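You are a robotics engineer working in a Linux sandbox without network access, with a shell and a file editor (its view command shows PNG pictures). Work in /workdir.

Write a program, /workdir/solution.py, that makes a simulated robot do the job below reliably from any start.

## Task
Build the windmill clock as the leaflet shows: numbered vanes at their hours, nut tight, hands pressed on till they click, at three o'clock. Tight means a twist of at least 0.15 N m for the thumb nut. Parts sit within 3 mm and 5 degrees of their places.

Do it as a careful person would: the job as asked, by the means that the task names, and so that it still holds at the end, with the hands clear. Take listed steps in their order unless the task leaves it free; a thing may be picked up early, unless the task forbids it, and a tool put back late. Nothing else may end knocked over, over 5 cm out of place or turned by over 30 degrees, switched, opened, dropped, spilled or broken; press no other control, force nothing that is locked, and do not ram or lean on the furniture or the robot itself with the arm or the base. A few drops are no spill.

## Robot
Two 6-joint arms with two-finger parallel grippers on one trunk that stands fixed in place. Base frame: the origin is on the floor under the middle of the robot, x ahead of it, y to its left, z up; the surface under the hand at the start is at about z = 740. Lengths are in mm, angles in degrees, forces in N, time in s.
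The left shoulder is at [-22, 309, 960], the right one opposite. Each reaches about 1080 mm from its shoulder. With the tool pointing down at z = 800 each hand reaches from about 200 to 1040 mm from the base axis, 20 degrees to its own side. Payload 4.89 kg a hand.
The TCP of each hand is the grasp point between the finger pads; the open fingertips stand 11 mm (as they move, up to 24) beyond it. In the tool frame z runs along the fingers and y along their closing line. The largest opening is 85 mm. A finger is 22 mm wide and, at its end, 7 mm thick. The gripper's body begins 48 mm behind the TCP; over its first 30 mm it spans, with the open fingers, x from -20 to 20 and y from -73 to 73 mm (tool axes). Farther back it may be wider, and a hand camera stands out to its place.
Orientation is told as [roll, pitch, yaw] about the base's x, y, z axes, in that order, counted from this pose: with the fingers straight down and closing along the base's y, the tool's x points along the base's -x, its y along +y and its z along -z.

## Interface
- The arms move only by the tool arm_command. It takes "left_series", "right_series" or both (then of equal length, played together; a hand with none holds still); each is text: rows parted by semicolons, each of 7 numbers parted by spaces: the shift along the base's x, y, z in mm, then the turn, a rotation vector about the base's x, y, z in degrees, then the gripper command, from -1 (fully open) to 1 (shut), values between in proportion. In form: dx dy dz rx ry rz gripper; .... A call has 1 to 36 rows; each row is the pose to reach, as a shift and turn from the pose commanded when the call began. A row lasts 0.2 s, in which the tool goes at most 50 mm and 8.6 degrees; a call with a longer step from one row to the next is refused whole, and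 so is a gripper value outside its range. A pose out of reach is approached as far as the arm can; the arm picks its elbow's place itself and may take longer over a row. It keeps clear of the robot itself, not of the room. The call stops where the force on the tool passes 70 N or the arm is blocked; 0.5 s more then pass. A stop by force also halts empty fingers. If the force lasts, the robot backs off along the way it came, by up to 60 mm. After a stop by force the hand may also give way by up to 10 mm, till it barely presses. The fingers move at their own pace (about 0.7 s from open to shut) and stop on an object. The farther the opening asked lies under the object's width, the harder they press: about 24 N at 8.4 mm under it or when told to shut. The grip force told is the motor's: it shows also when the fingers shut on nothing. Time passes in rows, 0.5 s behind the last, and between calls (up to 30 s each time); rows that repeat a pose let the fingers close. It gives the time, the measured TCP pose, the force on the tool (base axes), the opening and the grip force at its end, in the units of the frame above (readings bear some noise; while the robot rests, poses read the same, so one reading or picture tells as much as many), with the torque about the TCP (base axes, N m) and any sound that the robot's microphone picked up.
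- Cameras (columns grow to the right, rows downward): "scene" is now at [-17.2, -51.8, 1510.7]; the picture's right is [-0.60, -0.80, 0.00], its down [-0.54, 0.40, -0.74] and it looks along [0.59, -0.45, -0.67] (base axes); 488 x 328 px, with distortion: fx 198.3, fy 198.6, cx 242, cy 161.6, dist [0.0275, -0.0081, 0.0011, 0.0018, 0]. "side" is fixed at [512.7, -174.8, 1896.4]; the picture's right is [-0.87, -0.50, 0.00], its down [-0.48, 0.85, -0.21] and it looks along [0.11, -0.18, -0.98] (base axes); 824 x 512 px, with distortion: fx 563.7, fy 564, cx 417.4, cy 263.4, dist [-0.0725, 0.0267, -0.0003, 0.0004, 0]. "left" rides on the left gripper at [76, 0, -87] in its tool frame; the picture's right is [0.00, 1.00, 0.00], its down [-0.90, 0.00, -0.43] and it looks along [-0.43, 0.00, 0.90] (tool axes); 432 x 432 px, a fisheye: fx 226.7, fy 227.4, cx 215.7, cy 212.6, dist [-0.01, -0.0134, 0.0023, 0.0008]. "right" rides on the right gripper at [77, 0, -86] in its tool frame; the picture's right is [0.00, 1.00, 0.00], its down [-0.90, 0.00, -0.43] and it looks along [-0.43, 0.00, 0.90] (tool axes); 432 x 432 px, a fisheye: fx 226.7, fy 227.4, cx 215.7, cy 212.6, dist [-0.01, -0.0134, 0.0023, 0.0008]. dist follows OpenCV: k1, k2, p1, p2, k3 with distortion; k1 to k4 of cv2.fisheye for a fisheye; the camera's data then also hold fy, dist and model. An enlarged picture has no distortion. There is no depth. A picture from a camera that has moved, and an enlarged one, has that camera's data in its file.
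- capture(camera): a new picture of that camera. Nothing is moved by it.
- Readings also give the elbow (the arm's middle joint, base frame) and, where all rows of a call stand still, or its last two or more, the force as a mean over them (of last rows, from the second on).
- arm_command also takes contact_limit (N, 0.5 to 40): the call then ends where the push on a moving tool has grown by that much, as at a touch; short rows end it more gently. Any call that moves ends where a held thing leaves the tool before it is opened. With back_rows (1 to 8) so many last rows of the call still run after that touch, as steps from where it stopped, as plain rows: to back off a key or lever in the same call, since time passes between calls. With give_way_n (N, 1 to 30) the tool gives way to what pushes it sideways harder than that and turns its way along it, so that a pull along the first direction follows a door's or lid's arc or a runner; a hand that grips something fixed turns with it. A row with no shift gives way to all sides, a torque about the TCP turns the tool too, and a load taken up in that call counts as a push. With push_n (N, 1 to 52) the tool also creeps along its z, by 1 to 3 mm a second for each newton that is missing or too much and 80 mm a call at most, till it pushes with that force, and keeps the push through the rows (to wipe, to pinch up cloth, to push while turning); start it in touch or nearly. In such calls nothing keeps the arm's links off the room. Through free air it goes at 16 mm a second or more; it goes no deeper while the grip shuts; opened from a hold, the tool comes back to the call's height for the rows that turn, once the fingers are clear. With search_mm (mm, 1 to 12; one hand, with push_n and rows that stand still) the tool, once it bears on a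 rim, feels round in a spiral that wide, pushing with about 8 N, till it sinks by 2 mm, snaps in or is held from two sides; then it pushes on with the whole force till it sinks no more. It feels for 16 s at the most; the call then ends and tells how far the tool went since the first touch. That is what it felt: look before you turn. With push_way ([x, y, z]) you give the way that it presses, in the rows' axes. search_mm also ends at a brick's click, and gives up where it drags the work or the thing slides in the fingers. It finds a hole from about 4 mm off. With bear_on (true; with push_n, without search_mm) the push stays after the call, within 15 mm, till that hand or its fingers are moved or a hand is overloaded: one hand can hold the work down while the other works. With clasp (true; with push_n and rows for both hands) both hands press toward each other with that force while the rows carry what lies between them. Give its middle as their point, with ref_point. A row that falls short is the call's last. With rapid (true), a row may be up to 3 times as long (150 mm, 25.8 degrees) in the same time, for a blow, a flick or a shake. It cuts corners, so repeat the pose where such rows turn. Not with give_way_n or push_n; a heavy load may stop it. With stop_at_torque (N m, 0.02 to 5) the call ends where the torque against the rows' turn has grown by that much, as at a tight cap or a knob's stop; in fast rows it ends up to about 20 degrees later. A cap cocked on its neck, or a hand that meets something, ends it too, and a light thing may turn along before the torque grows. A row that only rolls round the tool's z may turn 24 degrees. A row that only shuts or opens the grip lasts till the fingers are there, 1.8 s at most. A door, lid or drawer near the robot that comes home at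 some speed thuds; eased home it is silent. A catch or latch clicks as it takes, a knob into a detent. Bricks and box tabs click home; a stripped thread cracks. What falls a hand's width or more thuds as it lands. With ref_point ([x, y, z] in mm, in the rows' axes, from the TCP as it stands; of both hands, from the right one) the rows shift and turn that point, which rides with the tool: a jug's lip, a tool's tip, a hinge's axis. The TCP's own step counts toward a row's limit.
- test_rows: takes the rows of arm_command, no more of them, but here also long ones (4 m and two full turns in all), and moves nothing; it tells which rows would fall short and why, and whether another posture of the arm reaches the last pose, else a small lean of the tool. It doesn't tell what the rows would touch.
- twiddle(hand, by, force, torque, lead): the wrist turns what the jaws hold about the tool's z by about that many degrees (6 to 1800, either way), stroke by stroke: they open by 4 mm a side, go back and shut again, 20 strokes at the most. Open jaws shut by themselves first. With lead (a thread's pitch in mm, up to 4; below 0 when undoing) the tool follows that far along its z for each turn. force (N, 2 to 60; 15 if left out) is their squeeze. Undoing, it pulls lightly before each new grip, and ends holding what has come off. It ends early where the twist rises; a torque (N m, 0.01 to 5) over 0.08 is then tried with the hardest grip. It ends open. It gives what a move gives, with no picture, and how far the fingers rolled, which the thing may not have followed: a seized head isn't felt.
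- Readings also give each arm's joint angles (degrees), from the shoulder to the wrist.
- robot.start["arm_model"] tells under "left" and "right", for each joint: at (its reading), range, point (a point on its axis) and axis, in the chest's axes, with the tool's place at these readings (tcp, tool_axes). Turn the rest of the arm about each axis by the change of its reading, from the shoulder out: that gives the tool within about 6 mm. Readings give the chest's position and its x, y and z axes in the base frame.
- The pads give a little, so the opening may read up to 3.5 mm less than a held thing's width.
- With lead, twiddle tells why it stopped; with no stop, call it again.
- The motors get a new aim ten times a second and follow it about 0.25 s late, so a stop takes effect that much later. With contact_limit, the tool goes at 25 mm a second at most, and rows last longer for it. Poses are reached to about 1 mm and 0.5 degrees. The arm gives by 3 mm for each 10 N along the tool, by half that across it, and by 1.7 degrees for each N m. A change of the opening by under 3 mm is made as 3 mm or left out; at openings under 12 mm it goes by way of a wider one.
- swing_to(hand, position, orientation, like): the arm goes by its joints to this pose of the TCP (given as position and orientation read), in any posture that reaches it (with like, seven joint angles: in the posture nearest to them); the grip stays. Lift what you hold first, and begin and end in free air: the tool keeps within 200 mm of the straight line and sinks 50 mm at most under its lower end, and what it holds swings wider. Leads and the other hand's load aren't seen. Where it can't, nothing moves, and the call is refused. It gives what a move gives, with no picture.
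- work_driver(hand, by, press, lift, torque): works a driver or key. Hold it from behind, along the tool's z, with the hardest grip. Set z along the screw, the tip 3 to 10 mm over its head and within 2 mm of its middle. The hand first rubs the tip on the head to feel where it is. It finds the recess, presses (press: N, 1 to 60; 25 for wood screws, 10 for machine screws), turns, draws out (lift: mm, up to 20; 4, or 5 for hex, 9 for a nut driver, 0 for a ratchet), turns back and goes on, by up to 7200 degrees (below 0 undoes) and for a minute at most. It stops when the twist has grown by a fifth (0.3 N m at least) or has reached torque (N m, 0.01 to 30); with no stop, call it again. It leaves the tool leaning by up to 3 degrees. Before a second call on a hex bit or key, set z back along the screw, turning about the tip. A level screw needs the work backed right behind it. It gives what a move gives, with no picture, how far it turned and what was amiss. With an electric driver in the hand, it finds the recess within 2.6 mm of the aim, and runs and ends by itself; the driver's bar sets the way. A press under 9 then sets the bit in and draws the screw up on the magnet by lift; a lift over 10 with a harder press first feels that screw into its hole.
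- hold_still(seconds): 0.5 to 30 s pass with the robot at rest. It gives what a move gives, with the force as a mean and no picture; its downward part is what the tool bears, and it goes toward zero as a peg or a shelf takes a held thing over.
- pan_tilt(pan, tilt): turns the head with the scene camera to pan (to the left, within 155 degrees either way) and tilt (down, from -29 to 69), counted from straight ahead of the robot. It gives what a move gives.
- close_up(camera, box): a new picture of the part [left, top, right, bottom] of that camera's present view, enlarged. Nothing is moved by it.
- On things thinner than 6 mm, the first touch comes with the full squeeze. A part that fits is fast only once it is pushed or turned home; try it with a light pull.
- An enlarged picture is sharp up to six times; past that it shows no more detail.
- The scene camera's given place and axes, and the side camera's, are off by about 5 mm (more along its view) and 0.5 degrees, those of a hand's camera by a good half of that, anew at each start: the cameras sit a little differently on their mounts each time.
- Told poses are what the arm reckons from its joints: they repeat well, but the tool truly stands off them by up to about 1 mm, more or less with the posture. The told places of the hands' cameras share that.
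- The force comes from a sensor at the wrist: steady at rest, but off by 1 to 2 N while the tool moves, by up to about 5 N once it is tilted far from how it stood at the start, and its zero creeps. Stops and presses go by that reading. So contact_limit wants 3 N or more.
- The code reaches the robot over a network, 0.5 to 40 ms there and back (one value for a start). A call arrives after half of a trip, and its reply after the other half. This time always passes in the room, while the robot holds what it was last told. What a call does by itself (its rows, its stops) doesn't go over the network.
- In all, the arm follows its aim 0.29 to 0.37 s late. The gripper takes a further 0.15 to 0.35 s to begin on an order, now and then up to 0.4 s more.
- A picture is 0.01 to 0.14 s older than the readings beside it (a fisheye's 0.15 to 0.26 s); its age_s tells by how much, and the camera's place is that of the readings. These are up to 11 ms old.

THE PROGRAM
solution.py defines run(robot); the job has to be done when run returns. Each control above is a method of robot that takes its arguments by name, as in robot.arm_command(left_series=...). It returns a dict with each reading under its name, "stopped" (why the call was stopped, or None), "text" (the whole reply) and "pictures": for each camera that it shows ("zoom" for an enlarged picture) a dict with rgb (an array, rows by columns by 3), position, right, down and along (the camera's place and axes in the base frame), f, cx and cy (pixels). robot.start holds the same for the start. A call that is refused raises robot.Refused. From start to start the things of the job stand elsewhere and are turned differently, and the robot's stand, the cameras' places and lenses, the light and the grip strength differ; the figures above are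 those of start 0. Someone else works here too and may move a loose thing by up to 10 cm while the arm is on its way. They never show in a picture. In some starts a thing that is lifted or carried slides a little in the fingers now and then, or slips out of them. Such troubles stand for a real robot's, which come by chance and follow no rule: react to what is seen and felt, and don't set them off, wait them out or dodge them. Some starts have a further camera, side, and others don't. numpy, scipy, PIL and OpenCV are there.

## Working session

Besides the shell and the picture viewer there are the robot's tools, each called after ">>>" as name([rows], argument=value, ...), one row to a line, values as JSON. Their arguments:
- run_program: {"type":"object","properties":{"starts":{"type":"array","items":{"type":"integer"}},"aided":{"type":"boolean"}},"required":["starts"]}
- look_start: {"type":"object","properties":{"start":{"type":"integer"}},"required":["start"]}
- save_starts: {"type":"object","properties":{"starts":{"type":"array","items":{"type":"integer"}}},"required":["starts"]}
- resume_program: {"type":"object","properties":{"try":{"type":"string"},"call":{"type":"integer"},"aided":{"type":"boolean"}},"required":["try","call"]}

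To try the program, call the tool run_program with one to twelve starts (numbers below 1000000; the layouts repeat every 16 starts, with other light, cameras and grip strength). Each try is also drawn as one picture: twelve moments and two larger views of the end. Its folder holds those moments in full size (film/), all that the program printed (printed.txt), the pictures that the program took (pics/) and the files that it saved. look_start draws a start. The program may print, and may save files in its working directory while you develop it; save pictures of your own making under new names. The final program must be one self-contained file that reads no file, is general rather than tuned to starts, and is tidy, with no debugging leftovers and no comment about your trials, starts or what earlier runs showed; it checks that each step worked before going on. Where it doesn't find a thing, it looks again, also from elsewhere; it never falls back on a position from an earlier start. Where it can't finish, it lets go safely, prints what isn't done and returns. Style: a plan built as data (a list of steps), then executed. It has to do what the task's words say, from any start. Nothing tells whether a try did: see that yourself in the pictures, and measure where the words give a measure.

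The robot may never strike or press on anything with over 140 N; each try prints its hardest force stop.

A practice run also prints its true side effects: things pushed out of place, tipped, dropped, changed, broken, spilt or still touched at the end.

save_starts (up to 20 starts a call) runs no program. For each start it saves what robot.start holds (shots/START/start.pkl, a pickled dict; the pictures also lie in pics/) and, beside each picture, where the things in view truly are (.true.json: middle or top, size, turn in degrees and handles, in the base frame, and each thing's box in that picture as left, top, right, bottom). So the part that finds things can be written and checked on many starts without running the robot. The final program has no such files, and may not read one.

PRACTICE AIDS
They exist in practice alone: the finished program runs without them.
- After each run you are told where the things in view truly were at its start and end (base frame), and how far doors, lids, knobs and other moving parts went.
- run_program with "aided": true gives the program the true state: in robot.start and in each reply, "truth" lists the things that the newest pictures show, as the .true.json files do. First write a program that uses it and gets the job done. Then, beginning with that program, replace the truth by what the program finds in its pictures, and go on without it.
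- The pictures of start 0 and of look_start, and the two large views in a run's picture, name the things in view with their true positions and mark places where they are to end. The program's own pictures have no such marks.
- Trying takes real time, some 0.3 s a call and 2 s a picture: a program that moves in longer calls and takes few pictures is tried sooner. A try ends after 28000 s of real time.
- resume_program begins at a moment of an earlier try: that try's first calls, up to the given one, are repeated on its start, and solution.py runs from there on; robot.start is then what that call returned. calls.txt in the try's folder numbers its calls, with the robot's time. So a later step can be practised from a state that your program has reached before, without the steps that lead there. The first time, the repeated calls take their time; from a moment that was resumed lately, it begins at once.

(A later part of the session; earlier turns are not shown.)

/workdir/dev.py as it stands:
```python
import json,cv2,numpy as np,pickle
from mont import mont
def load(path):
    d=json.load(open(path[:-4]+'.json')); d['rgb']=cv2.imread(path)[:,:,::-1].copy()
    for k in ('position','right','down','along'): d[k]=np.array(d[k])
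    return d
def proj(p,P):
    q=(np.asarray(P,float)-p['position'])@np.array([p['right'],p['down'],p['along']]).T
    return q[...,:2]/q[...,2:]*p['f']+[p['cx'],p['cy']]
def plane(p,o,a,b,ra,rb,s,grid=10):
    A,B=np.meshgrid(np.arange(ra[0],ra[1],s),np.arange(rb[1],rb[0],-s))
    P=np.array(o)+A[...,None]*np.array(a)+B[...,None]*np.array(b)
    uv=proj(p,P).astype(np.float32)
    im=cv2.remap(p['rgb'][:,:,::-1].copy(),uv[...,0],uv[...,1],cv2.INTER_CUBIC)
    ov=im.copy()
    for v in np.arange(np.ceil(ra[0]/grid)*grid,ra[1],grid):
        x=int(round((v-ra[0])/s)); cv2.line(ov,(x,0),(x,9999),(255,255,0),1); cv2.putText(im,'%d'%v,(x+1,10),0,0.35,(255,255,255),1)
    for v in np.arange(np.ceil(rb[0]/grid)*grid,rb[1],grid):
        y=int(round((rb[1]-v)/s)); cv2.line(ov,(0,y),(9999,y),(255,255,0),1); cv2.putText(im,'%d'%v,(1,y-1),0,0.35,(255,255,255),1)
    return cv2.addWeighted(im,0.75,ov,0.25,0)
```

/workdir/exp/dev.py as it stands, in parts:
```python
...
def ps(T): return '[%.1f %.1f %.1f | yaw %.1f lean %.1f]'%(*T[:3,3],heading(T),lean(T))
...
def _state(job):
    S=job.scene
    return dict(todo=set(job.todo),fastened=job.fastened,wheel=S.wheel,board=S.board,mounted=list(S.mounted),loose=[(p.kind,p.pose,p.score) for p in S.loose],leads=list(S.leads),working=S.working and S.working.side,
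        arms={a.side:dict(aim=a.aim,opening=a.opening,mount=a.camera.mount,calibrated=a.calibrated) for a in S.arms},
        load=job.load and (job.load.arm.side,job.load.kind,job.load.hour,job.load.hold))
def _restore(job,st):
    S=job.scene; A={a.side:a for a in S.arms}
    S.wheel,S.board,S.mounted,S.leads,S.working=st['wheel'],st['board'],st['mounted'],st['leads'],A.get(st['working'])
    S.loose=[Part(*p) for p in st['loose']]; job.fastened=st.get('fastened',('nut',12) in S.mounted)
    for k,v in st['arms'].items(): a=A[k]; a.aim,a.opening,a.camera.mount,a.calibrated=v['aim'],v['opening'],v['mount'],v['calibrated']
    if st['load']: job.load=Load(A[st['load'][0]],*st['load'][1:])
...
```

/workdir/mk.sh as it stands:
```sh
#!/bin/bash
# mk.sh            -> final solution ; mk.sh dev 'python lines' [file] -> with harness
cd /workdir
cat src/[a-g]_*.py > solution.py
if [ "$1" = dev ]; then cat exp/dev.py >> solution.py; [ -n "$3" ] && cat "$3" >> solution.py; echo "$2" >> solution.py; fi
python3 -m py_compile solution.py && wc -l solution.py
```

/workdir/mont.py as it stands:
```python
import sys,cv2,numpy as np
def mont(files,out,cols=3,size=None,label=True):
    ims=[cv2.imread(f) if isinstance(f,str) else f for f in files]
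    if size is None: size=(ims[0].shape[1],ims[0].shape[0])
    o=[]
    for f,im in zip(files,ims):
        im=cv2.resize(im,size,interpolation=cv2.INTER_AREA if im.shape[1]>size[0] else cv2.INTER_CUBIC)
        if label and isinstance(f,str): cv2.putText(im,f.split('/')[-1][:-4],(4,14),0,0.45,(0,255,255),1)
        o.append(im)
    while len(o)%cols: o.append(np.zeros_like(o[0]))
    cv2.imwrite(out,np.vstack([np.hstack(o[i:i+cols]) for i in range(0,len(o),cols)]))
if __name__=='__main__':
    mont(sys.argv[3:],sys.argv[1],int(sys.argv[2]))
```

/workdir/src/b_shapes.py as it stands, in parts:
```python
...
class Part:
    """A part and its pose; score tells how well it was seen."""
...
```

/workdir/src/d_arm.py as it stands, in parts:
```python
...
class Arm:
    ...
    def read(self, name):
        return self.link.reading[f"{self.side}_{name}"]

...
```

```bash
cd /workdir && cat src/f_planner.py
```

```text
# ---------------------------------------------------------------- how to hold and where to put

RELEASE = 9            # the fingers open by this much to let a part go


def cheapest(costs, allowed):
    """The index of the least finite cost that is allowed, or None."""
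    for flat in np.argsort(costs, axis=None)[:np.isfinite(costs).sum()]:
        index = np.unravel_index(flat, costs.shape)
        if allowed(*index):
            return index
    return None


class Planner:
    """Chooses parts, arms and grasps, places to set a part down, and the way there."""

    RELAY = 70.0       # the cost of setting a part down on its way and taking it anew
    LIFT = 35.0

    def __init__(self, scene):
        self.scene = scene
        self.failures = []     # tool poses at which a grasp went wrong
        self.slips = 0         # how often in a row a load was lost: slanting grasps are shunned the more

    def obstacles(self, but=()):
        scene = self.scene
        frame = apply(scene.wheel, np.vstack([FRAME.surface, (0, 0, SPINDLE_TOP)]))
        return np.vstack([frame] + [part.surface for part in scene.seated + scene.loose if part not in but])

    def efforts(self, tools, lift):
        """What the tool poses cost each arm; infinite if they, or the poses lift higher, are out of reach."""
        return np.array([np.where(arm.reaches(shift(z=lift) @ tools), self.scene.strain(arm, tools), np.inf)
                         for arm in self.scene.arms]) + 0.2 * lean(tools)

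    def penalties(self, tools):
        """A cost for poses much like those that have been tried in vain."""
        return sum(12 * (norm((tools - failed)[..., :3, :] * (40, 40, 40, 1), axis=(-2, -1)) < 14)
                   for failed in self.failures)

    def is_clear(self, tool, widths, obstacles):
        """Whether the hand keeps off the obstacles and the ground at these openings."""
        near = apply(inv(tool), obstacles[norm(obstacles - tool[:3, 3], axis=1) < 170])
        return (CAMERA_HOUSING.clearance(near) > 8
                and self.scene.heights(apply(tool, CAMERA_HOUSING.points), 10).min() > 15
                and all(self.scene.heights(apply(tool, gripper(width).points), 1.5).min() > -0.3
                        and gripper(width).clearance(near) > 1.0 for width in widths))

    def seats(self, kind, hour):
        """The poses in which the part is at its place."""
        return np.array([self.scene.wheel @ seat(kind, hour) @ turn(z=yaw)
                         for yaw in range(0, 360, MODELS[kind].symmetry)])

    def seating(self, kind, hour, tools):
        """The tool poses at the seats for these tools in the part's frame, and their costs by arm."""
        poses = self.seats(kind, hour)[:, None] @ tools
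        costs = self.efforts(poses, MODELS[kind].rise)
        return poses, np.where(lean(poses) <= MODELS[kind].most_lean, costs, np.inf)

    def choose(self, kind, hour):
        """The part, arm and grasp that are best for this place, and whether they do without a relay."""
        scene, model = self.scene, MODELS[kind]
        parts = [part for part in scene.loose if part.kind == kind]
        parts = [part for part in parts if scene.on_wheel(part)] or parts
        picks = np.array([part.pose for part in parts])[:, None] @ model.tools
        puts, put_costs = self.seating(kind, hour, model.tools)
        costs = self.efforts(picks, self.LIFT) + model.costs + self.slips * lean(model.tools)
        costs += np.array([6 * (arm is not scene.working) for arm in scene.arms])[:, None, None]
        costs += np.array([0.02 * norm(part.middle - puts[0, 0, :3, 3]) for part in parts])[:, None]
        costs += self.penalties(picks)
        costs = costs[:, :, None] + np.insert(put_costs, len(puts), self.RELAY, axis=1)[:, None]
        obstacles = [self.obstacles(but=[part]) for part in parts]

        @functools.lru_cache(None)
        def can_pick(p, g):
            return self.is_clear(picks[p, g], (model.grasps[g].width, model.grasps[g].opening), obstacles[p])

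        def allowed(_, p, s, g):
            width = model.grasps[g].width
            return can_pick(p, g) and (s == len(puts) or self.is_clear(puts[s, g], [width + RELEASE], obstacles[p]))

        choice = cheapest(costs, allowed)
        if choice is None:
            return parts[0], None, None, False
        a, p, s, g = choice
        return parts[p], scene.arms[a], model.grasps[g], s < len(puts)

    def prospect(self, part, push):
        """What it costs to push a part this far: it should end in the open, well on the board, and miss the wheel."""
        scene, obstacles = self.scene, self.obstacles(but=[part])
        if part.middle[2] < scene.board[2, 3] - 2.5:
            obstacles = np.vstack([obstacles, apply(scene.board, BOARD.surface)])
        path = part.surface + np.multiply.outer((0, 0.33, 0.67, 1), push)[:, None]
        radii = scene.from_spindle(path)
        before, after = abs(apply(inv(scene.board), [part.middle, part.middle + push])[:, :2]) - BOARD_SIZE / 2
        if radii.min() < min(radii[0] - 1, (RIM_RADIUS if scene.on_wheel(part) else DIAL_RADIUS) + 10):
            return np.inf
        room = KDTree(obstacles[:, :2]).query(path[1:, :, :2], distance_upper_bound=20)[0].clip(0, 20)
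        cost = (20 - room).mean(1) @ (5, 5, 15) + norm((after + 100).clip(0)) + 2 * max(DIAL_RADIUS + 10 - radii[-1], 0)
        return cost if after.max() < max(before.max(), -20) else np.inf

    def raking(self, part):
        """An arm, a pose for its shut fingers behind the part, and a stroke that pushes it to a better place."""
        scene, options, fingers = self.scene, [], gripper(0).points
        for yaw, length in itertools.product(range(0, 360, 15), (70, 35)):
            frame = level(*part.middle, heading(part.pose) + yaw)
            outline, cost = apply(inv(frame), part.points), self.prospect(part, (length - 8) * frame[:3, 0])
            behind = frame @ shift(outline[abs(outline[:, 1]) < 14, 0].min() - 16)
            for facing, pitch in itertools.product(range(0, 360, 90), range(-42, 43, 6)):
                tool = behind @ level(-0.2 * abs(pitch), 0, 0, facing) @ tilted_tool(0, pitch) @ shift(z=-fingertip(0))
                tips = apply(tool, fingers)
                rise = 1.5 + max(-scene.heights(tips, 2).min(), part.points[:, 2].min() - tips[:, 2].min())
                options.append((shift(z=rise) @ tool, length * frame[:3, 0], cost + 10 * bool(facing % 180)))
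        tools, strokes, costs = map(np.array, zip(*options))
        ends = np.array([shift(*stroke) @ tool for tool, stroke in zip(tools, strokes)])
        costs = costs + self.efforts(tools, self.LIFT) + self.efforts(ends, self.LIFT) + self.penalties(tools)
        obstacles = self.obstacles()
        fixed = np.vstack([self.obstacles(but=scene.loose), apply(scene.board, BOARD.points)])

        def free_share(k):
            """How much of a stroke the fingers make before they would meet the clock or the board's edge."""
            ahead = (shift(*strokes[k] * count / 16) @ tools[k] for count in range(1, 17))
            clear = (gripper(0).clearance(apply(inv(tool), fixed)) > 0.5 for tool in ahead)
            return sum(itertools.takewhile(bool, clear)) / 16

        choice = cheapest(costs, lambda _, k: self.is_clear(tools[k], [0], obstacles) and free_share(k) > 0.5)
        if choice is None:
            raise Trouble(f"the {part.kind} lies out of reach")
        a, k = choice
        return scene.arms[a], tools[k], free_share(k) * strokes[k]

    def way_out(self, part):
        """The shift that draws a part out from under the vanes' ends, which it would lift off."""
        wheel = self.scene.wheel
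        nearest = min((part.points - wheel[:3, 3])[:, :2], key=norm)
        covered = self.scene.clock.at(wheel).hides(around(part.points, 4), part.middle + (0, 0, 1e4)).any()
        return unit(nearest) * (DIAL_RADIUS + 8 - norm(nearest)) * (covered and norm(nearest) > RIM_RADIUS - 2)

    def working_place(self):
        """Where the frame is to stand, well on the board, so that a nearly upright hand reaches every seat."""
        scene, firm = self.scene, VANE_MODEL.tools[VANE_MODEL.costs < 3]
        tools = np.array([shift(z=VANE_MODEL.rise) @ seat("plain", hour) @ firm for hour in range(1, 12)])
        place, nearer = scene.wheel, shift(*unit(scene.wheel[:3, 3] * (-1, -1, 0)) * 4)
        while (not np.any([arm.reaches(place @ tools, 22) for arm in scene.arms], axis=(0, 2)).all()
               and scene.heights(place[:3, 3], -85) < BOARD_THICKNESS / 2):
            place = nearer @ place
        return place

    def handle(self, place):
        """An arm and a grasp to slide the frame to this place: on the rim's near side, or on a vane's end there."""
        scene, obstacles = self.scene, self.obstacles()
        options = [Grasp(0, turn(z=angle) @ level(109.7, 0, 6 + fingertip(16), yaw) @ DOWN, 16, 34)
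                   for angle in range(0, 360, 15) for yaw in (90, -90)]
        options += [grasp._replace(tool=seat(kind, hour) @ grasp.tool) for kind, hour in scene.mounted
                    if MODELS[kind] is VANE_MODEL for grasp in vane_grasps(42) if lean(grasp.tool) < 1]
        tools = np.array([grasp.tool for grasp in options])
        costs = self.efforts(scene.wheel @ tools, self.LIFT) + self.efforts(place @ tools, self.LIFT)
        costs += [grasp.cost + 0.5 * norm((place @ grasp.tool)[:2, 3]) for grasp in options]
        costs += np.array([3 * (arm is not scene.working) for arm in scene.arms])[:, None]
        choice = cheapest(costs, lambda _, k: self.is_clear(scene.wheel @ tools[k], [options[k].opening], obstacles))
        if choice is None:
            raise Trouble("the frame cannot be grasped")
        return scene.arms[choice[0]], options[choice[1]]

    def best_seat(self, load):
        """The seat that the arm comes to most easily with its load."""
        _, costs = self.seating(load.kind, load.hour, inv(load.hold)[None])
        seats = self.seats(load.kind, load.hour)
        turns = [abs(wrapped(heading(each) - heading(load.pose))) for each in seats]
        return seats[np.argmin(costs[self.scene.arms.index(load.arm), :, 0].clip(0, 1e3) + 0.02 * np.array(turns))]

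    def onward(self, kind, hour, spots):
        """What it costs at best to take a part from each of these spots to its seat."""
        model, obstacles = MODELS[kind], self.obstacles()
        puts, costs = self.seating(kind, hour, model.tools)
        best = np.full(len(spots), 2 * self.RELAY)
        for a, by_seat in enumerate(costs + model.costs):
            seats, least = by_seat.argmin(0), by_seat.min(0)
            usable = (g for g in np.argsort(least) if least[g] < self.RELAY
                      and self.is_clear(puts[seats[g], g], [model.grasps[g].width + RELEASE], obstacles))
            for g in itertools.islice(usable, 12):
                best = np.minimum(best, least[g] + self.efforts(spots @ model.tools[g], self.LIFT)[a])
        return best

    def free_spot(self, load):
        """A free place on the board where the load can be set down, and taken anew for its seat."""
        scene, model, tool = self.scene, MODELS[load.kind], load.stance @ inv(load.hold)
        middle = Part(load.kind, np.eye(4)).middle * (1, 1, 0)
        spots = np.array([level(x, y, 0, yaw) @ shift(*-middle) for x in range(-140, 141, 20)
                          for y in range(-420, 421, 20) for yaw in range(0, 360, 30)])
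        outlines = model.shape.points[::4] @ spots[:, :2, :3].transpose(0, 2, 1) + spots[:, None, :2, 3]
        costs = self.efforts(scene.board @ spots @ tool, self.LIFT)[scene.arms.index(load.arm)]
        usable = np.isfinite(costs) & (abs(outlines) < BOARD_SIZE / 2 - 8).all(axis=(1, 2))
        width, obstacles = round(load.arm.width), self.obstacles()
        tree = KDTree(apply(inv(scene.board), obstacles)[:, :2])
        room = tree.query(outlines[usable], distance_upper_bound=30)[0].min(1).clip(0, 30)
        on_wheel = norm(outlines[usable] - (inv(scene.board) @ scene.wheel)[:2, 3], axis=-1).min(1) < DIAL_RADIUS + 12
        costs = costs[usable] + 2 * (30 - room) + 150 * on_wheel
        spots, costs = scene.board @ spots[usable][room > 8], costs[room > 8]
        costs += sum(0.02 * norm(spots[:, :3, 3] - pose[:3, 3], axis=1) for pose in (load.pose, scene.wheel))
        choice = cheapest(costs + self.onward(load.kind, load.hour, spots),
                          lambda k: self.is_clear(spots[k] @ tool, [width + RELEASE], obstacles))
        if choice is None:
            raise Trouble(f"there is no room to set the {load.kind} down")
        return spots[choice]

    def route(self, load, target):
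        """Tool poses up to the target that keep the load low, yet clear of all that it passes over."""
        arm, obstacles = load.arm, self.obstacles()
        tree = KDTree(obstacles[:, :2])
        moving = np.vstack([apply(load.hold, MODELS[load.kind].shape.points[::2]),
                            gripper(round(arm.width)).points[::2], CAMERA_HOUSING.points])
        line, lifts = [arm.aim] + arm.line(arm.aim, target, 25), []
        for pose in line:
            points = apply(pose, moving)
            floors = [obstacles[near, 2].max(initial=self.scene.board[2, 3] + 10)
                      for near in tree.query_ball_point(points[:, :2], 26)]
            lifts.append(pose[2, 3] + max((np.array(floors) + 9 - points[:, 2]).max(), 0))
        heights = [max(lifts[max(k - 1, 0):k + 2]) for k in range(len(line))]
        return [arm.within_reach(shift(z=z - pose[2, 3]) @ pose) for pose, z in zip(line, heights)] + [target]
```

```bash
cd /workdir && cat src/g_job.py
```

```text
# ---------------------------------------------------------------- the work

class Load:
    """A part in an arm's fingers, meant for this hour; hold is its pose in the tool frame."""

    def __init__(self, arm, kind, hour, hold):
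        self.arm, self.kind, self.hour, self.hold, self.width = arm, kind, hour, hold, arm.width

    @property
    def pose(self):
        return self.arm.pose @ self.hold

    @property
    def stance(self):
        """The part's pose as it first touches flat ground, with the fingertips level."""
        tool = inv(self.hold)
        closing = tool[:3, 1]
        levelled = turn(*unit(np.cross((0, 0, 1), closing)) * np.degrees(np.arcsin(closing[2])))
        points = np.vstack([MODELS[self.kind].shape.points, apply(tool, gripper(round(self.width)).points)])
        return shift(z=-apply(levelled, points)[:, 2].min()) @ levelled

    @property
    def is_lost(self):
        return self.arm.width < 0.55 * self.width


class Job:
    """The steps of the plan and the moves that they are made of."""

    TRIES = 7
    STANDOFF = 45.0    # the hand looks at a part from this far before its grasp
    BEARING = 4.5      # aiming this much too low makes the arm press with about 9 N
    TIGHT = 0.15       # N m
    FIRM_PUSH = 32.0   # N

    def __init__(self, robot):
        self.link = Link(robot)
        self.scene = Scene(self.link)
        self.planner = Planner(self.scene)
        self.load = None
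        self.home = None           # where the frame stood at first
        self.todo = set(range(len(PLAN)))
        self.fastened = False      # once the nut has been turned, nothing under it is taken off again

    # ------------------------------------------------------------ taking and carrying

    def approach(self, kind, hour):
        """Brings open fingers over a part of this kind, until it is seen to lie as was thought."""
        for _ in range(6):
            self.scene.find(kind)
            part, arm, grasp, direct = self.planner.choose(kind, hour)
            if grasp is None:
                part = self.scene.inspect(part)
                if part and self.planner.choose(kind, hour)[2] is None:
                    self.rake(part)
                continue
            if not arm.calibrated:
                self.scene.calibrate(arm)
            arm.opening = grasp.opening
            self.scene.travel(arm, arm.within_reach(part.pose @ grasp.tool @ shift(z=-self.STANDOFF)))
            seen = self.scene.examine(part, arm)
            if seen is None:
                self.planner.failures.append(part.pose @ grasp.tool)
            elif seen.kind == kind and abs(difference(seen.pose, part.pose)).max() < 2.5:
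                return seen, arm, grasp, direct
        raise Trouble(f"the {kind} is not seen well enough to be grasped")

    def rake(self, part):
        """Pushes a part that cannot be grasped where it lies to a better place, with shut fingers."""
        try:
            arm, tool, stroke = self.planner.raking(part)
        finally:
            self.scene.lose(part)
        arm.opening = 0
        self.scene.travel(arm, tool @ shift(z=-30))
        self.planner.failures.append(tool)
        if not arm.move(tool, step=4, contact_limit=5):
            arm.move(shift(*stroke) @ tool, step=5, contact_limit=8)
        arm.move(shift(*-3 * unit(stroke)) @ arm.aim, arm.aim @ shift(z=-35))
        if self.scene.on_wheel(part):
            self.scene.find_wheel()

    def take(self, kind, hour):
        """Picks up a part of this kind. Tells whether the grasp is fit for its seat."""
        part, arm, grasp, direct = self.approach(kind, hour)
        tool = part.pose @ grasp.tool
        arm.move(tool @ shift(z=-24))
        arm.move(tool, step=5, contact_limit=7)
        if norm(difference(tool, arm.pose)[:3]) < 3:
            arm.set_opening(0)
        if abs(arm.width - grasp.width) > 4:
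            self.planner.failures.append(tool)
            arm.set_opening(grasp.opening)
            arm.move(arm.within_reach(tool @ shift(z=-self.STANDOFF)))
            raise Trouble(f"the fingers did not get hold of the {kind}")
        self.scene.loose.remove(part)
        self.load = Load(arm, kind, hour, inv(arm.pose) @ part.pose)
        way_out = self.planner.way_out(part)
        if way_out.any():
            arm.move(arm.within_reach(shift(*way_out, 1) @ arm.aim), step=5, contact_limit=8)
        return direct

    def carry(self, pose):
        """Brings the load to this pose."""
        load = self.load
        if load.arm.move(*self.planner.route(load, pose @ inv(load.hold))) or load.is_lost:
            raise Trouble(f"the {load.kind} slipped or met something on its way")

    def measure_load(self, also=np.empty((0, 3))):
        """Finds how the load sits in the fingers. Returns the picture, which also shows these points."""
        load, shape = self.load, MODELS[self.load.kind].shape
        points = apply(load.pose, shape.points)
        pictures = [load.arm.picture(np.vstack([around(points, 8), also]))]
        match = fit(shape, load.pose, pictures, FLAT, 5)
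        if match.score < 0.8:
            slid = [load.arm.pose @ shift(x, 0, z) @ turn(y=pitch) @ load.hold
                    for x in (0, -8, 8) for z in (0, 4) for pitch in (0, -12, 12)]
            other = best_of(fit(shape, guess, pictures, FREE, 5) for guess in slid)
            match = other if other.score > match.score + 0.1 else match
        if match.score < 0.45:
            raise Trouble(f"the {load.kind} is not seen in the fingers")
        load.hold = inv(load.arm.pose) @ match.pose
        return pictures

    def let_go(self):
        """Opens the fingers and draws back. Returns the part as it should lie now."""
        load, self.load = self.load, None
        part, arm = Part(load.kind, load.pose), load.arm
        self.planner.slips = self.planner.slips + 1 if load.is_lost else 0
        arm.set_opening(max(arm.width, load.width) + RELEASE)
        arm.move(arm.aim @ shift(z=-15), arm.within_reach(arm.aim @ shift(z=-self.STANDOFF)))
        return part

    def set_down(self):
        """Lays the load on a free place of the board."""
        load, spot = self.load, self.planner.free_spot(self.load)
        self.carry(shift(z=18) @ spot @ load.stance)
        load.arm.move(shift(z=-6) @ spot @ load.stance @ inv(load.hold), step=3, contact_limit=4)
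        self.let_go()
        self.scene.loose.append(Part(load.kind, spot))

    def slide_frame(self, place, leeway):
        """Slides the frame along the board to this place, unless it stands within the leeway of it."""
        scene = self.scene
        if scene.from_spindle(place[None, :3, 3]) > leeway:
            arm, grasp = self.planner.handle(place)
            tool, arm.opening = scene.wheel @ grasp.tool, grasp.opening
            scene.travel(arm, shift(z=35) @ tool)
            if not arm.move(tool, step=5, contact_limit=7):
                arm.set_opening(0)
                arm.move(place @ grasp.tool, step=4, contact_limit=20)
                arm.set_opening(grasp.opening)
            arm.move(shift(z=35) @ arm.aim)
            scene.find_wheel()
        if scene.from_spindle(place[None, :3, 3]) > leeway:
            raise Trouble("the frame did not come along")

    # ------------------------------------------------------------ seating

    def clear_wheel(self, but):
        """Takes loose parts of other kinds off the wheel, the highest first."""
        for part in sorted(self.scene.loose, key=lambda part: -part.middle[2]):
            if part.kind != but and self.scene.on_wheel(part):
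                self.take(part.kind, 12)
                self.set_down()

    def bring(self, kind, hour):
        """Fetches a part and lines it up over its seat. Returns the seat in the wheel's frame."""
        self.clear_wheel(but=kind)
        for _ in range(4):
            if self.take(kind, hour):
                goal = inv(self.scene.wheel) @ self.planner.best_seat(self.load)
                self.carry(self.scene.wheel @ shift(z=MODELS[kind].rise) @ goal)
                self.line_up(goal)
                return goal
            self.set_down()
        raise Trouble(f"the {kind} cannot be brought to its place")

    def measure_both(self):
        """Takes the poses of the load and of the wheel under it from one picture."""
        pictures = self.measure_load(box(self.scene.wheel @ shift(z=20), 60, 60, 0))
        self.scene.track_wheel(pictures, MODELS[self.load.kind].shape.at(self.load.pose))

    def line_up(self, goal):
        """Holds the load right over its seat."""
        load, model = self.load, MODELS[self.load.kind]
        for _ in range(4):
            self.measure_both()
            tool = self.scene.wheel @ shift(z=model.rise) @ goal @ inv(load.hold)
            if not load.arm.reaches(tool, 2, 174) or lean(tool) > model.most_lean + 4:
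                raise Trouble(f"the {load.kind} sits askew in the fingers")
            if abs(difference(tool, load.arm.pose)).max() < 1.5:
                return
            load.arm.move(tool)
        raise Trouble(f"the {load.kind} does not stay in line with its place")

    def settle(self, goal, leeway):
        """Lowers the load to within the leeway of its seat.

        Where it catches, it is lowered once more; a round part then feels for the spindle.
        Failing that, it is lifted and lined up anew. Once it has sunk past a catch, the leeway is wider,
        for it may have slid down in the fingers.
        """
        load, arm, model = self.load, self.load.arm, MODELS[self.load.kind]
        for _ in range(3):
            seated, heights = self.scene.wheel @ goal, []
            tool = seated @ inv(load.hold)
            for feel in (False, False, model is not VANE_MODEL):
                if feel:
                    arm.follow([arm.aim], push_n=9, push_way=[0, 0, -1], search_mm=3)
                else:
                    arm.move(shift(z=arm.pose[2, 3] - tool[2, 3] - 1) @ tool, shift(z=-1.5) @ tool,
                             step=3, contact_limit=9)
                if load.is_lost:
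                    raise Trouble(f"the {load.kind} slipped out of the fingers")
                heights.append(load.pose[2, 3] - seated[2, 3])
                if heights[-1] < leeway + 3 * (heights[0] - heights[-1] > 4.5):
                    return
            arm.move(shift(z=model.rise) @ tool)
            self.line_up(goal)
        raise Trouble(f"the {load.kind} does not go down on its place")

    def look_at_seat(self, arm, part):
        """Returns a picture of the part on the wheel, and takes the wheel's pose from it."""
        scene = self.scene
        pictures = [arm.picture(np.vstack([around(part.points, 10), box(scene.wheel @ shift(z=20), 70, 70, 0)]))]
        scene.track_wheel(pictures, part.model.shape.at(part.pose))
        return pictures

    def release(self, rise=0.0):
        """Lets go of the load and checks that it sits on its seat, or by rise above it."""
        scene, arm, hour = self.scene, self.load.arm, self.load.hour
        part = self.let_go()
        scene.loose.append(part)
        if not scene.is_seated(part.kind, hour, self.look_at_seat(arm, part), rise):
            raise Trouble(f"the {part.kind} does not sit on its place")

    # ------------------------------------------------------------ turning and pressing

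    def wring(self, arm, grip, twist):
        """Grips the nut, bears down so that the frame cannot turn along, twists and opens again."""
        arm.move(grip)
        arm.set_opening(0)
        try:
            if abs(arm.width - 26.5) > 3:
                raise Trouble("the fingers did not get hold of the nut")
            arm.move(shift(z=-self.BEARING) @ grip, step=2.5)
            return twist(arm)
        finally:
            arm.move(shift(z=self.BEARING) @ arm.aim)
            arm.set_opening(38)

    def run_down(self, arm):
        """Turns the nut as far as the wrist goes. Tells whether it met its seat."""
        return arm.move(shift(z=-THREAD_PITCH * 300 / 360) @ arm.aim @ turn(z=300), stop_at_torque=0.15)

    def nip_up(self, arm):
        """Turns the nut by degrees until it is well tight. Returns the twist that it has borne."""
        zero, twists = arm.read("torque")[2], [0, 0]
        while twists[-2] < 2 * self.TIGHT - 0.04 and len(twists) < 18:
            arm.move(arm.aim @ turn(z=3))
            twists = sorted(twists + [arm.read("torque")[2] - zero])
        return twists[-2]

    def point(self, goal):
        """Turns the clock hand that rests on the spindle until it points at its hour."""
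        load = self.load
        for _ in range(4):
            self.measure_both()
            off, hub = wrapped(heading(self.scene.wheel @ goal) - heading(load.pose)), load.pose[:3, 3]
            if abs(off) < 1.2 or self.link.clicked:
                return
            load.arm.move(shift(*hub) @ turn(z=off) @ shift(*-hub) @ load.arm.aim)
        raise Trouble(f"the {load.kind} does not point at its hour")

    def push_home(self, arm):
        """Pushes straight down, harder and harder, until a click is heard or something gives."""
        start, floor = arm.aim, arm.pose[2, 3] - 3.5
        for depth in np.arange(2, 24, 2):
            if not self.link.clicked and arm.read("wrist_force")[2] < self.FIRM_PUSH and arm.pose[2, 3] > floor:
                arm.move(shift(z=-depth) @ start)
        arm.move(shift(z=arm.pose[2, 3] - start[2, 3]) @ start)

    def press_hub(self, arm, hand):
        """Presses a clock hand home with a fingertip on either side of the spindle."""
        arm.opening = 8
        tool = level(*hand.pose[:3, 3], heading(arm.aim @ DOWN)) @ shift(z=9.5 + fingertip(8)) @ DOWN
        arm.move(shift(z=20) @ tool)
        arm.move(shift(z=-2) @ tool, step=3, contact_limit=4)
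        self.push_home(arm)
        arm.move(arm.within_reach(shift(z=self.STANDOFF) @ tool))

    # ------------------------------------------------------------ the steps

    def look_round(self, *_):
        self.scene.spot_wheel()
        for station in self.scene.STATIONS[:2]:
            self.scene.survey(*station)
        self.home = self.scene.wheel

    def draw_frame_near(self, *_):
        self.slide_frame(self.planner.working_place(), 8)

    def set_vane(self, kind, hour):
        self.settle(self.bring(kind, hour), 6.0)
        self.release()
        self.scene.mount(kind, hour)

    def set_cover(self, kind, hour):
        self.settle(self.bring(kind, hour), 12.0)
        self.release()
        self.scene.mount(kind, hour)

    def start_nut(self, kind, hour):
        self.settle(self.bring(kind, hour), THREAD_LENGTH + 3)
        self.release(THREAD_LENGTH)

    def tighten_nut(self, kind, hour):
        scene = self.scene
        nut = Part(kind, scene.wheel @ seat(kind, hour))
        grip = nut.pose @ shift(z=2.8 + fingertip(26)) @ DOWN
        arm = max(scene.arms, key=lambda arm: (min(arm.posture(grip).spare, arm.SPARE_REACH), arm is scene.working))
        grip, arm.opening = grip @ turn(z=arm.posture(grip).roll - 155), 38
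        scene.travel(arm, shift(z=30) @ grip)
        twist, self.fastened = 0.0, True
        for _ in range(12):
            if twist < self.TIGHT + 0.04 and self.wring(arm, grip, self.run_down):
                twist = self.wring(arm, grip, self.nip_up)
        arm.move(arm.within_reach(shift(z=35) @ arm.aim))
        if twist < self.TIGHT + 0.04 or not scene.is_seated(kind, hour, self.look_at_seat(arm, nut)):
            raise Trouble("the nut is not tight on the cover")
        scene.mount(kind, hour)
        print(f"The nut is tight: it bore {twist:.2f} N m.")

    def press_hand(self, kind, hour):
        """A hand that has clicked is fast: from then on it is never lifted again."""
        goal = self.bring(kind, hour)
        arm, self.link.heard = self.load.arm, ""
        try:
            self.settle(goal, 3.0)
            self.point(goal)
            self.push_home(arm)
        except Trouble:
            if not self.link.clicked:
                raise
        if not self.link.clicked:
            self.release()
            self.press_hub(arm, Part(kind, self.scene.wheel @ goal))
        if not self.link.clicked:
            raise Trouble(f"the {kind} did not click")
        if self.load:
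            self.let_go()
        self.scene.mount(kind, hour)

    def put_frame_back(self, *_):
        self.slide_frame(self.home, 15)

    def check_parts(self, *_):
        """Looks the mounted parts over. One that has left its seat is to be set anew, as is what covers it."""
        scene = self.scene
        amiss, cover = scene.amiss(), ("cover", 12)
        if amiss and not self.fastened:
            anew = amiss + [cover, ("nut", 12)]
            if cover in scene.mounted:
                scene.loose.append(Part("cover", scene.wheel @ seat(*cover)))
            scene.mounted = [place for place in scene.mounted if place not in anew]
            self.todo |= {index for index, step in enumerate(PLAN) if step[1:] in anew}
            scene.leads.append(scene.wheel[:3, 3])
        if amiss:
            raise Trouble("not on their seats: " + ", ".join(f"{kind} at {hour}" for kind, hour in amiss))

    # ------------------------------------------------------------ going through the plan

    def free_hand(self):
        if self.load and self.load.is_lost:
            self.scene.leads.append(self.let_go().middle)
        elif self.load:
            self.set_down()

    def recover(self):
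        """Frees the hand after a step went wrong, and takes a fresh look at the clock."""
        self.free_hand()
        if self.scene.wheel is not None:
            self.scene.find_wheel()
            if not self.fastened:
                self.check_parts()

    def work(self):
        """Does the first step that is still to do, until none is left or one has failed too often."""
        failures, troubled = Counter(), False
        while self.todo and failures[min(self.todo)] < self.TRIES:
            index = min(self.todo)
            try:
                if troubled:
                    self.recover()
                self.perform(PLAN[index])
                self.todo.remove(index)
                troubled = False
            except Trouble as trouble:
                print(f"{describe(PLAN[index])}: {trouble}")
                failures[index] += 1
                troubled = True

    def perform(self, step):
        getattr(self, step.action)(step.kind, step.hour)

    def withdraw(self):
        """Lets go of what is still held and takes both hands clear of the work."""
        for move in (self.free_hand, *(functools.partial(self.scene.park, arm) for arm in self.scene.arms)):
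            try:
                move()
            except Trouble as trouble:
                print(f"withdrawing: {trouble}")


def describe(step):
    return step.action.replace("_", " ") + (f" ({step.kind} at {step.hour})" if step.kind else "")


def run(robot):
    job = Job(robot)
    job.work()
    job.withdraw()
    undone = [describe(PLAN[index]) for index in sorted(job.todo)]
    print("Not done: " + ", ".join(undone) if undone else "The clock is built.")
```

```bash
cd /workdir && python3 - <<'E'
s=open('exp/dev.py').read()
s=s.replace("return dict(todo=set(job.todo),","return dict(home=job.home,todo=set(job.todo),")
s=s.replace("    S.loose=[Part(*p) for p in st['loose']];","    job.home=st.get('home',st['wheel'])\n    S.loose=[Part(*p) for p in st['loose']];")
s+="\n_wrap(Planner,'handle',lambda s,a,r:(r[0].side,ps(r[1].tool),ps(a[0])))\n"
open('exp/dev.py','w').write(s)
E
./mk.sh dev '' && nproc && free -g
```

```text
1861 solution.py
2
               total        used        free      shared  buff/cache   available
Mem:               3           0           3           0           0           3
Swap:              0           0           0
```

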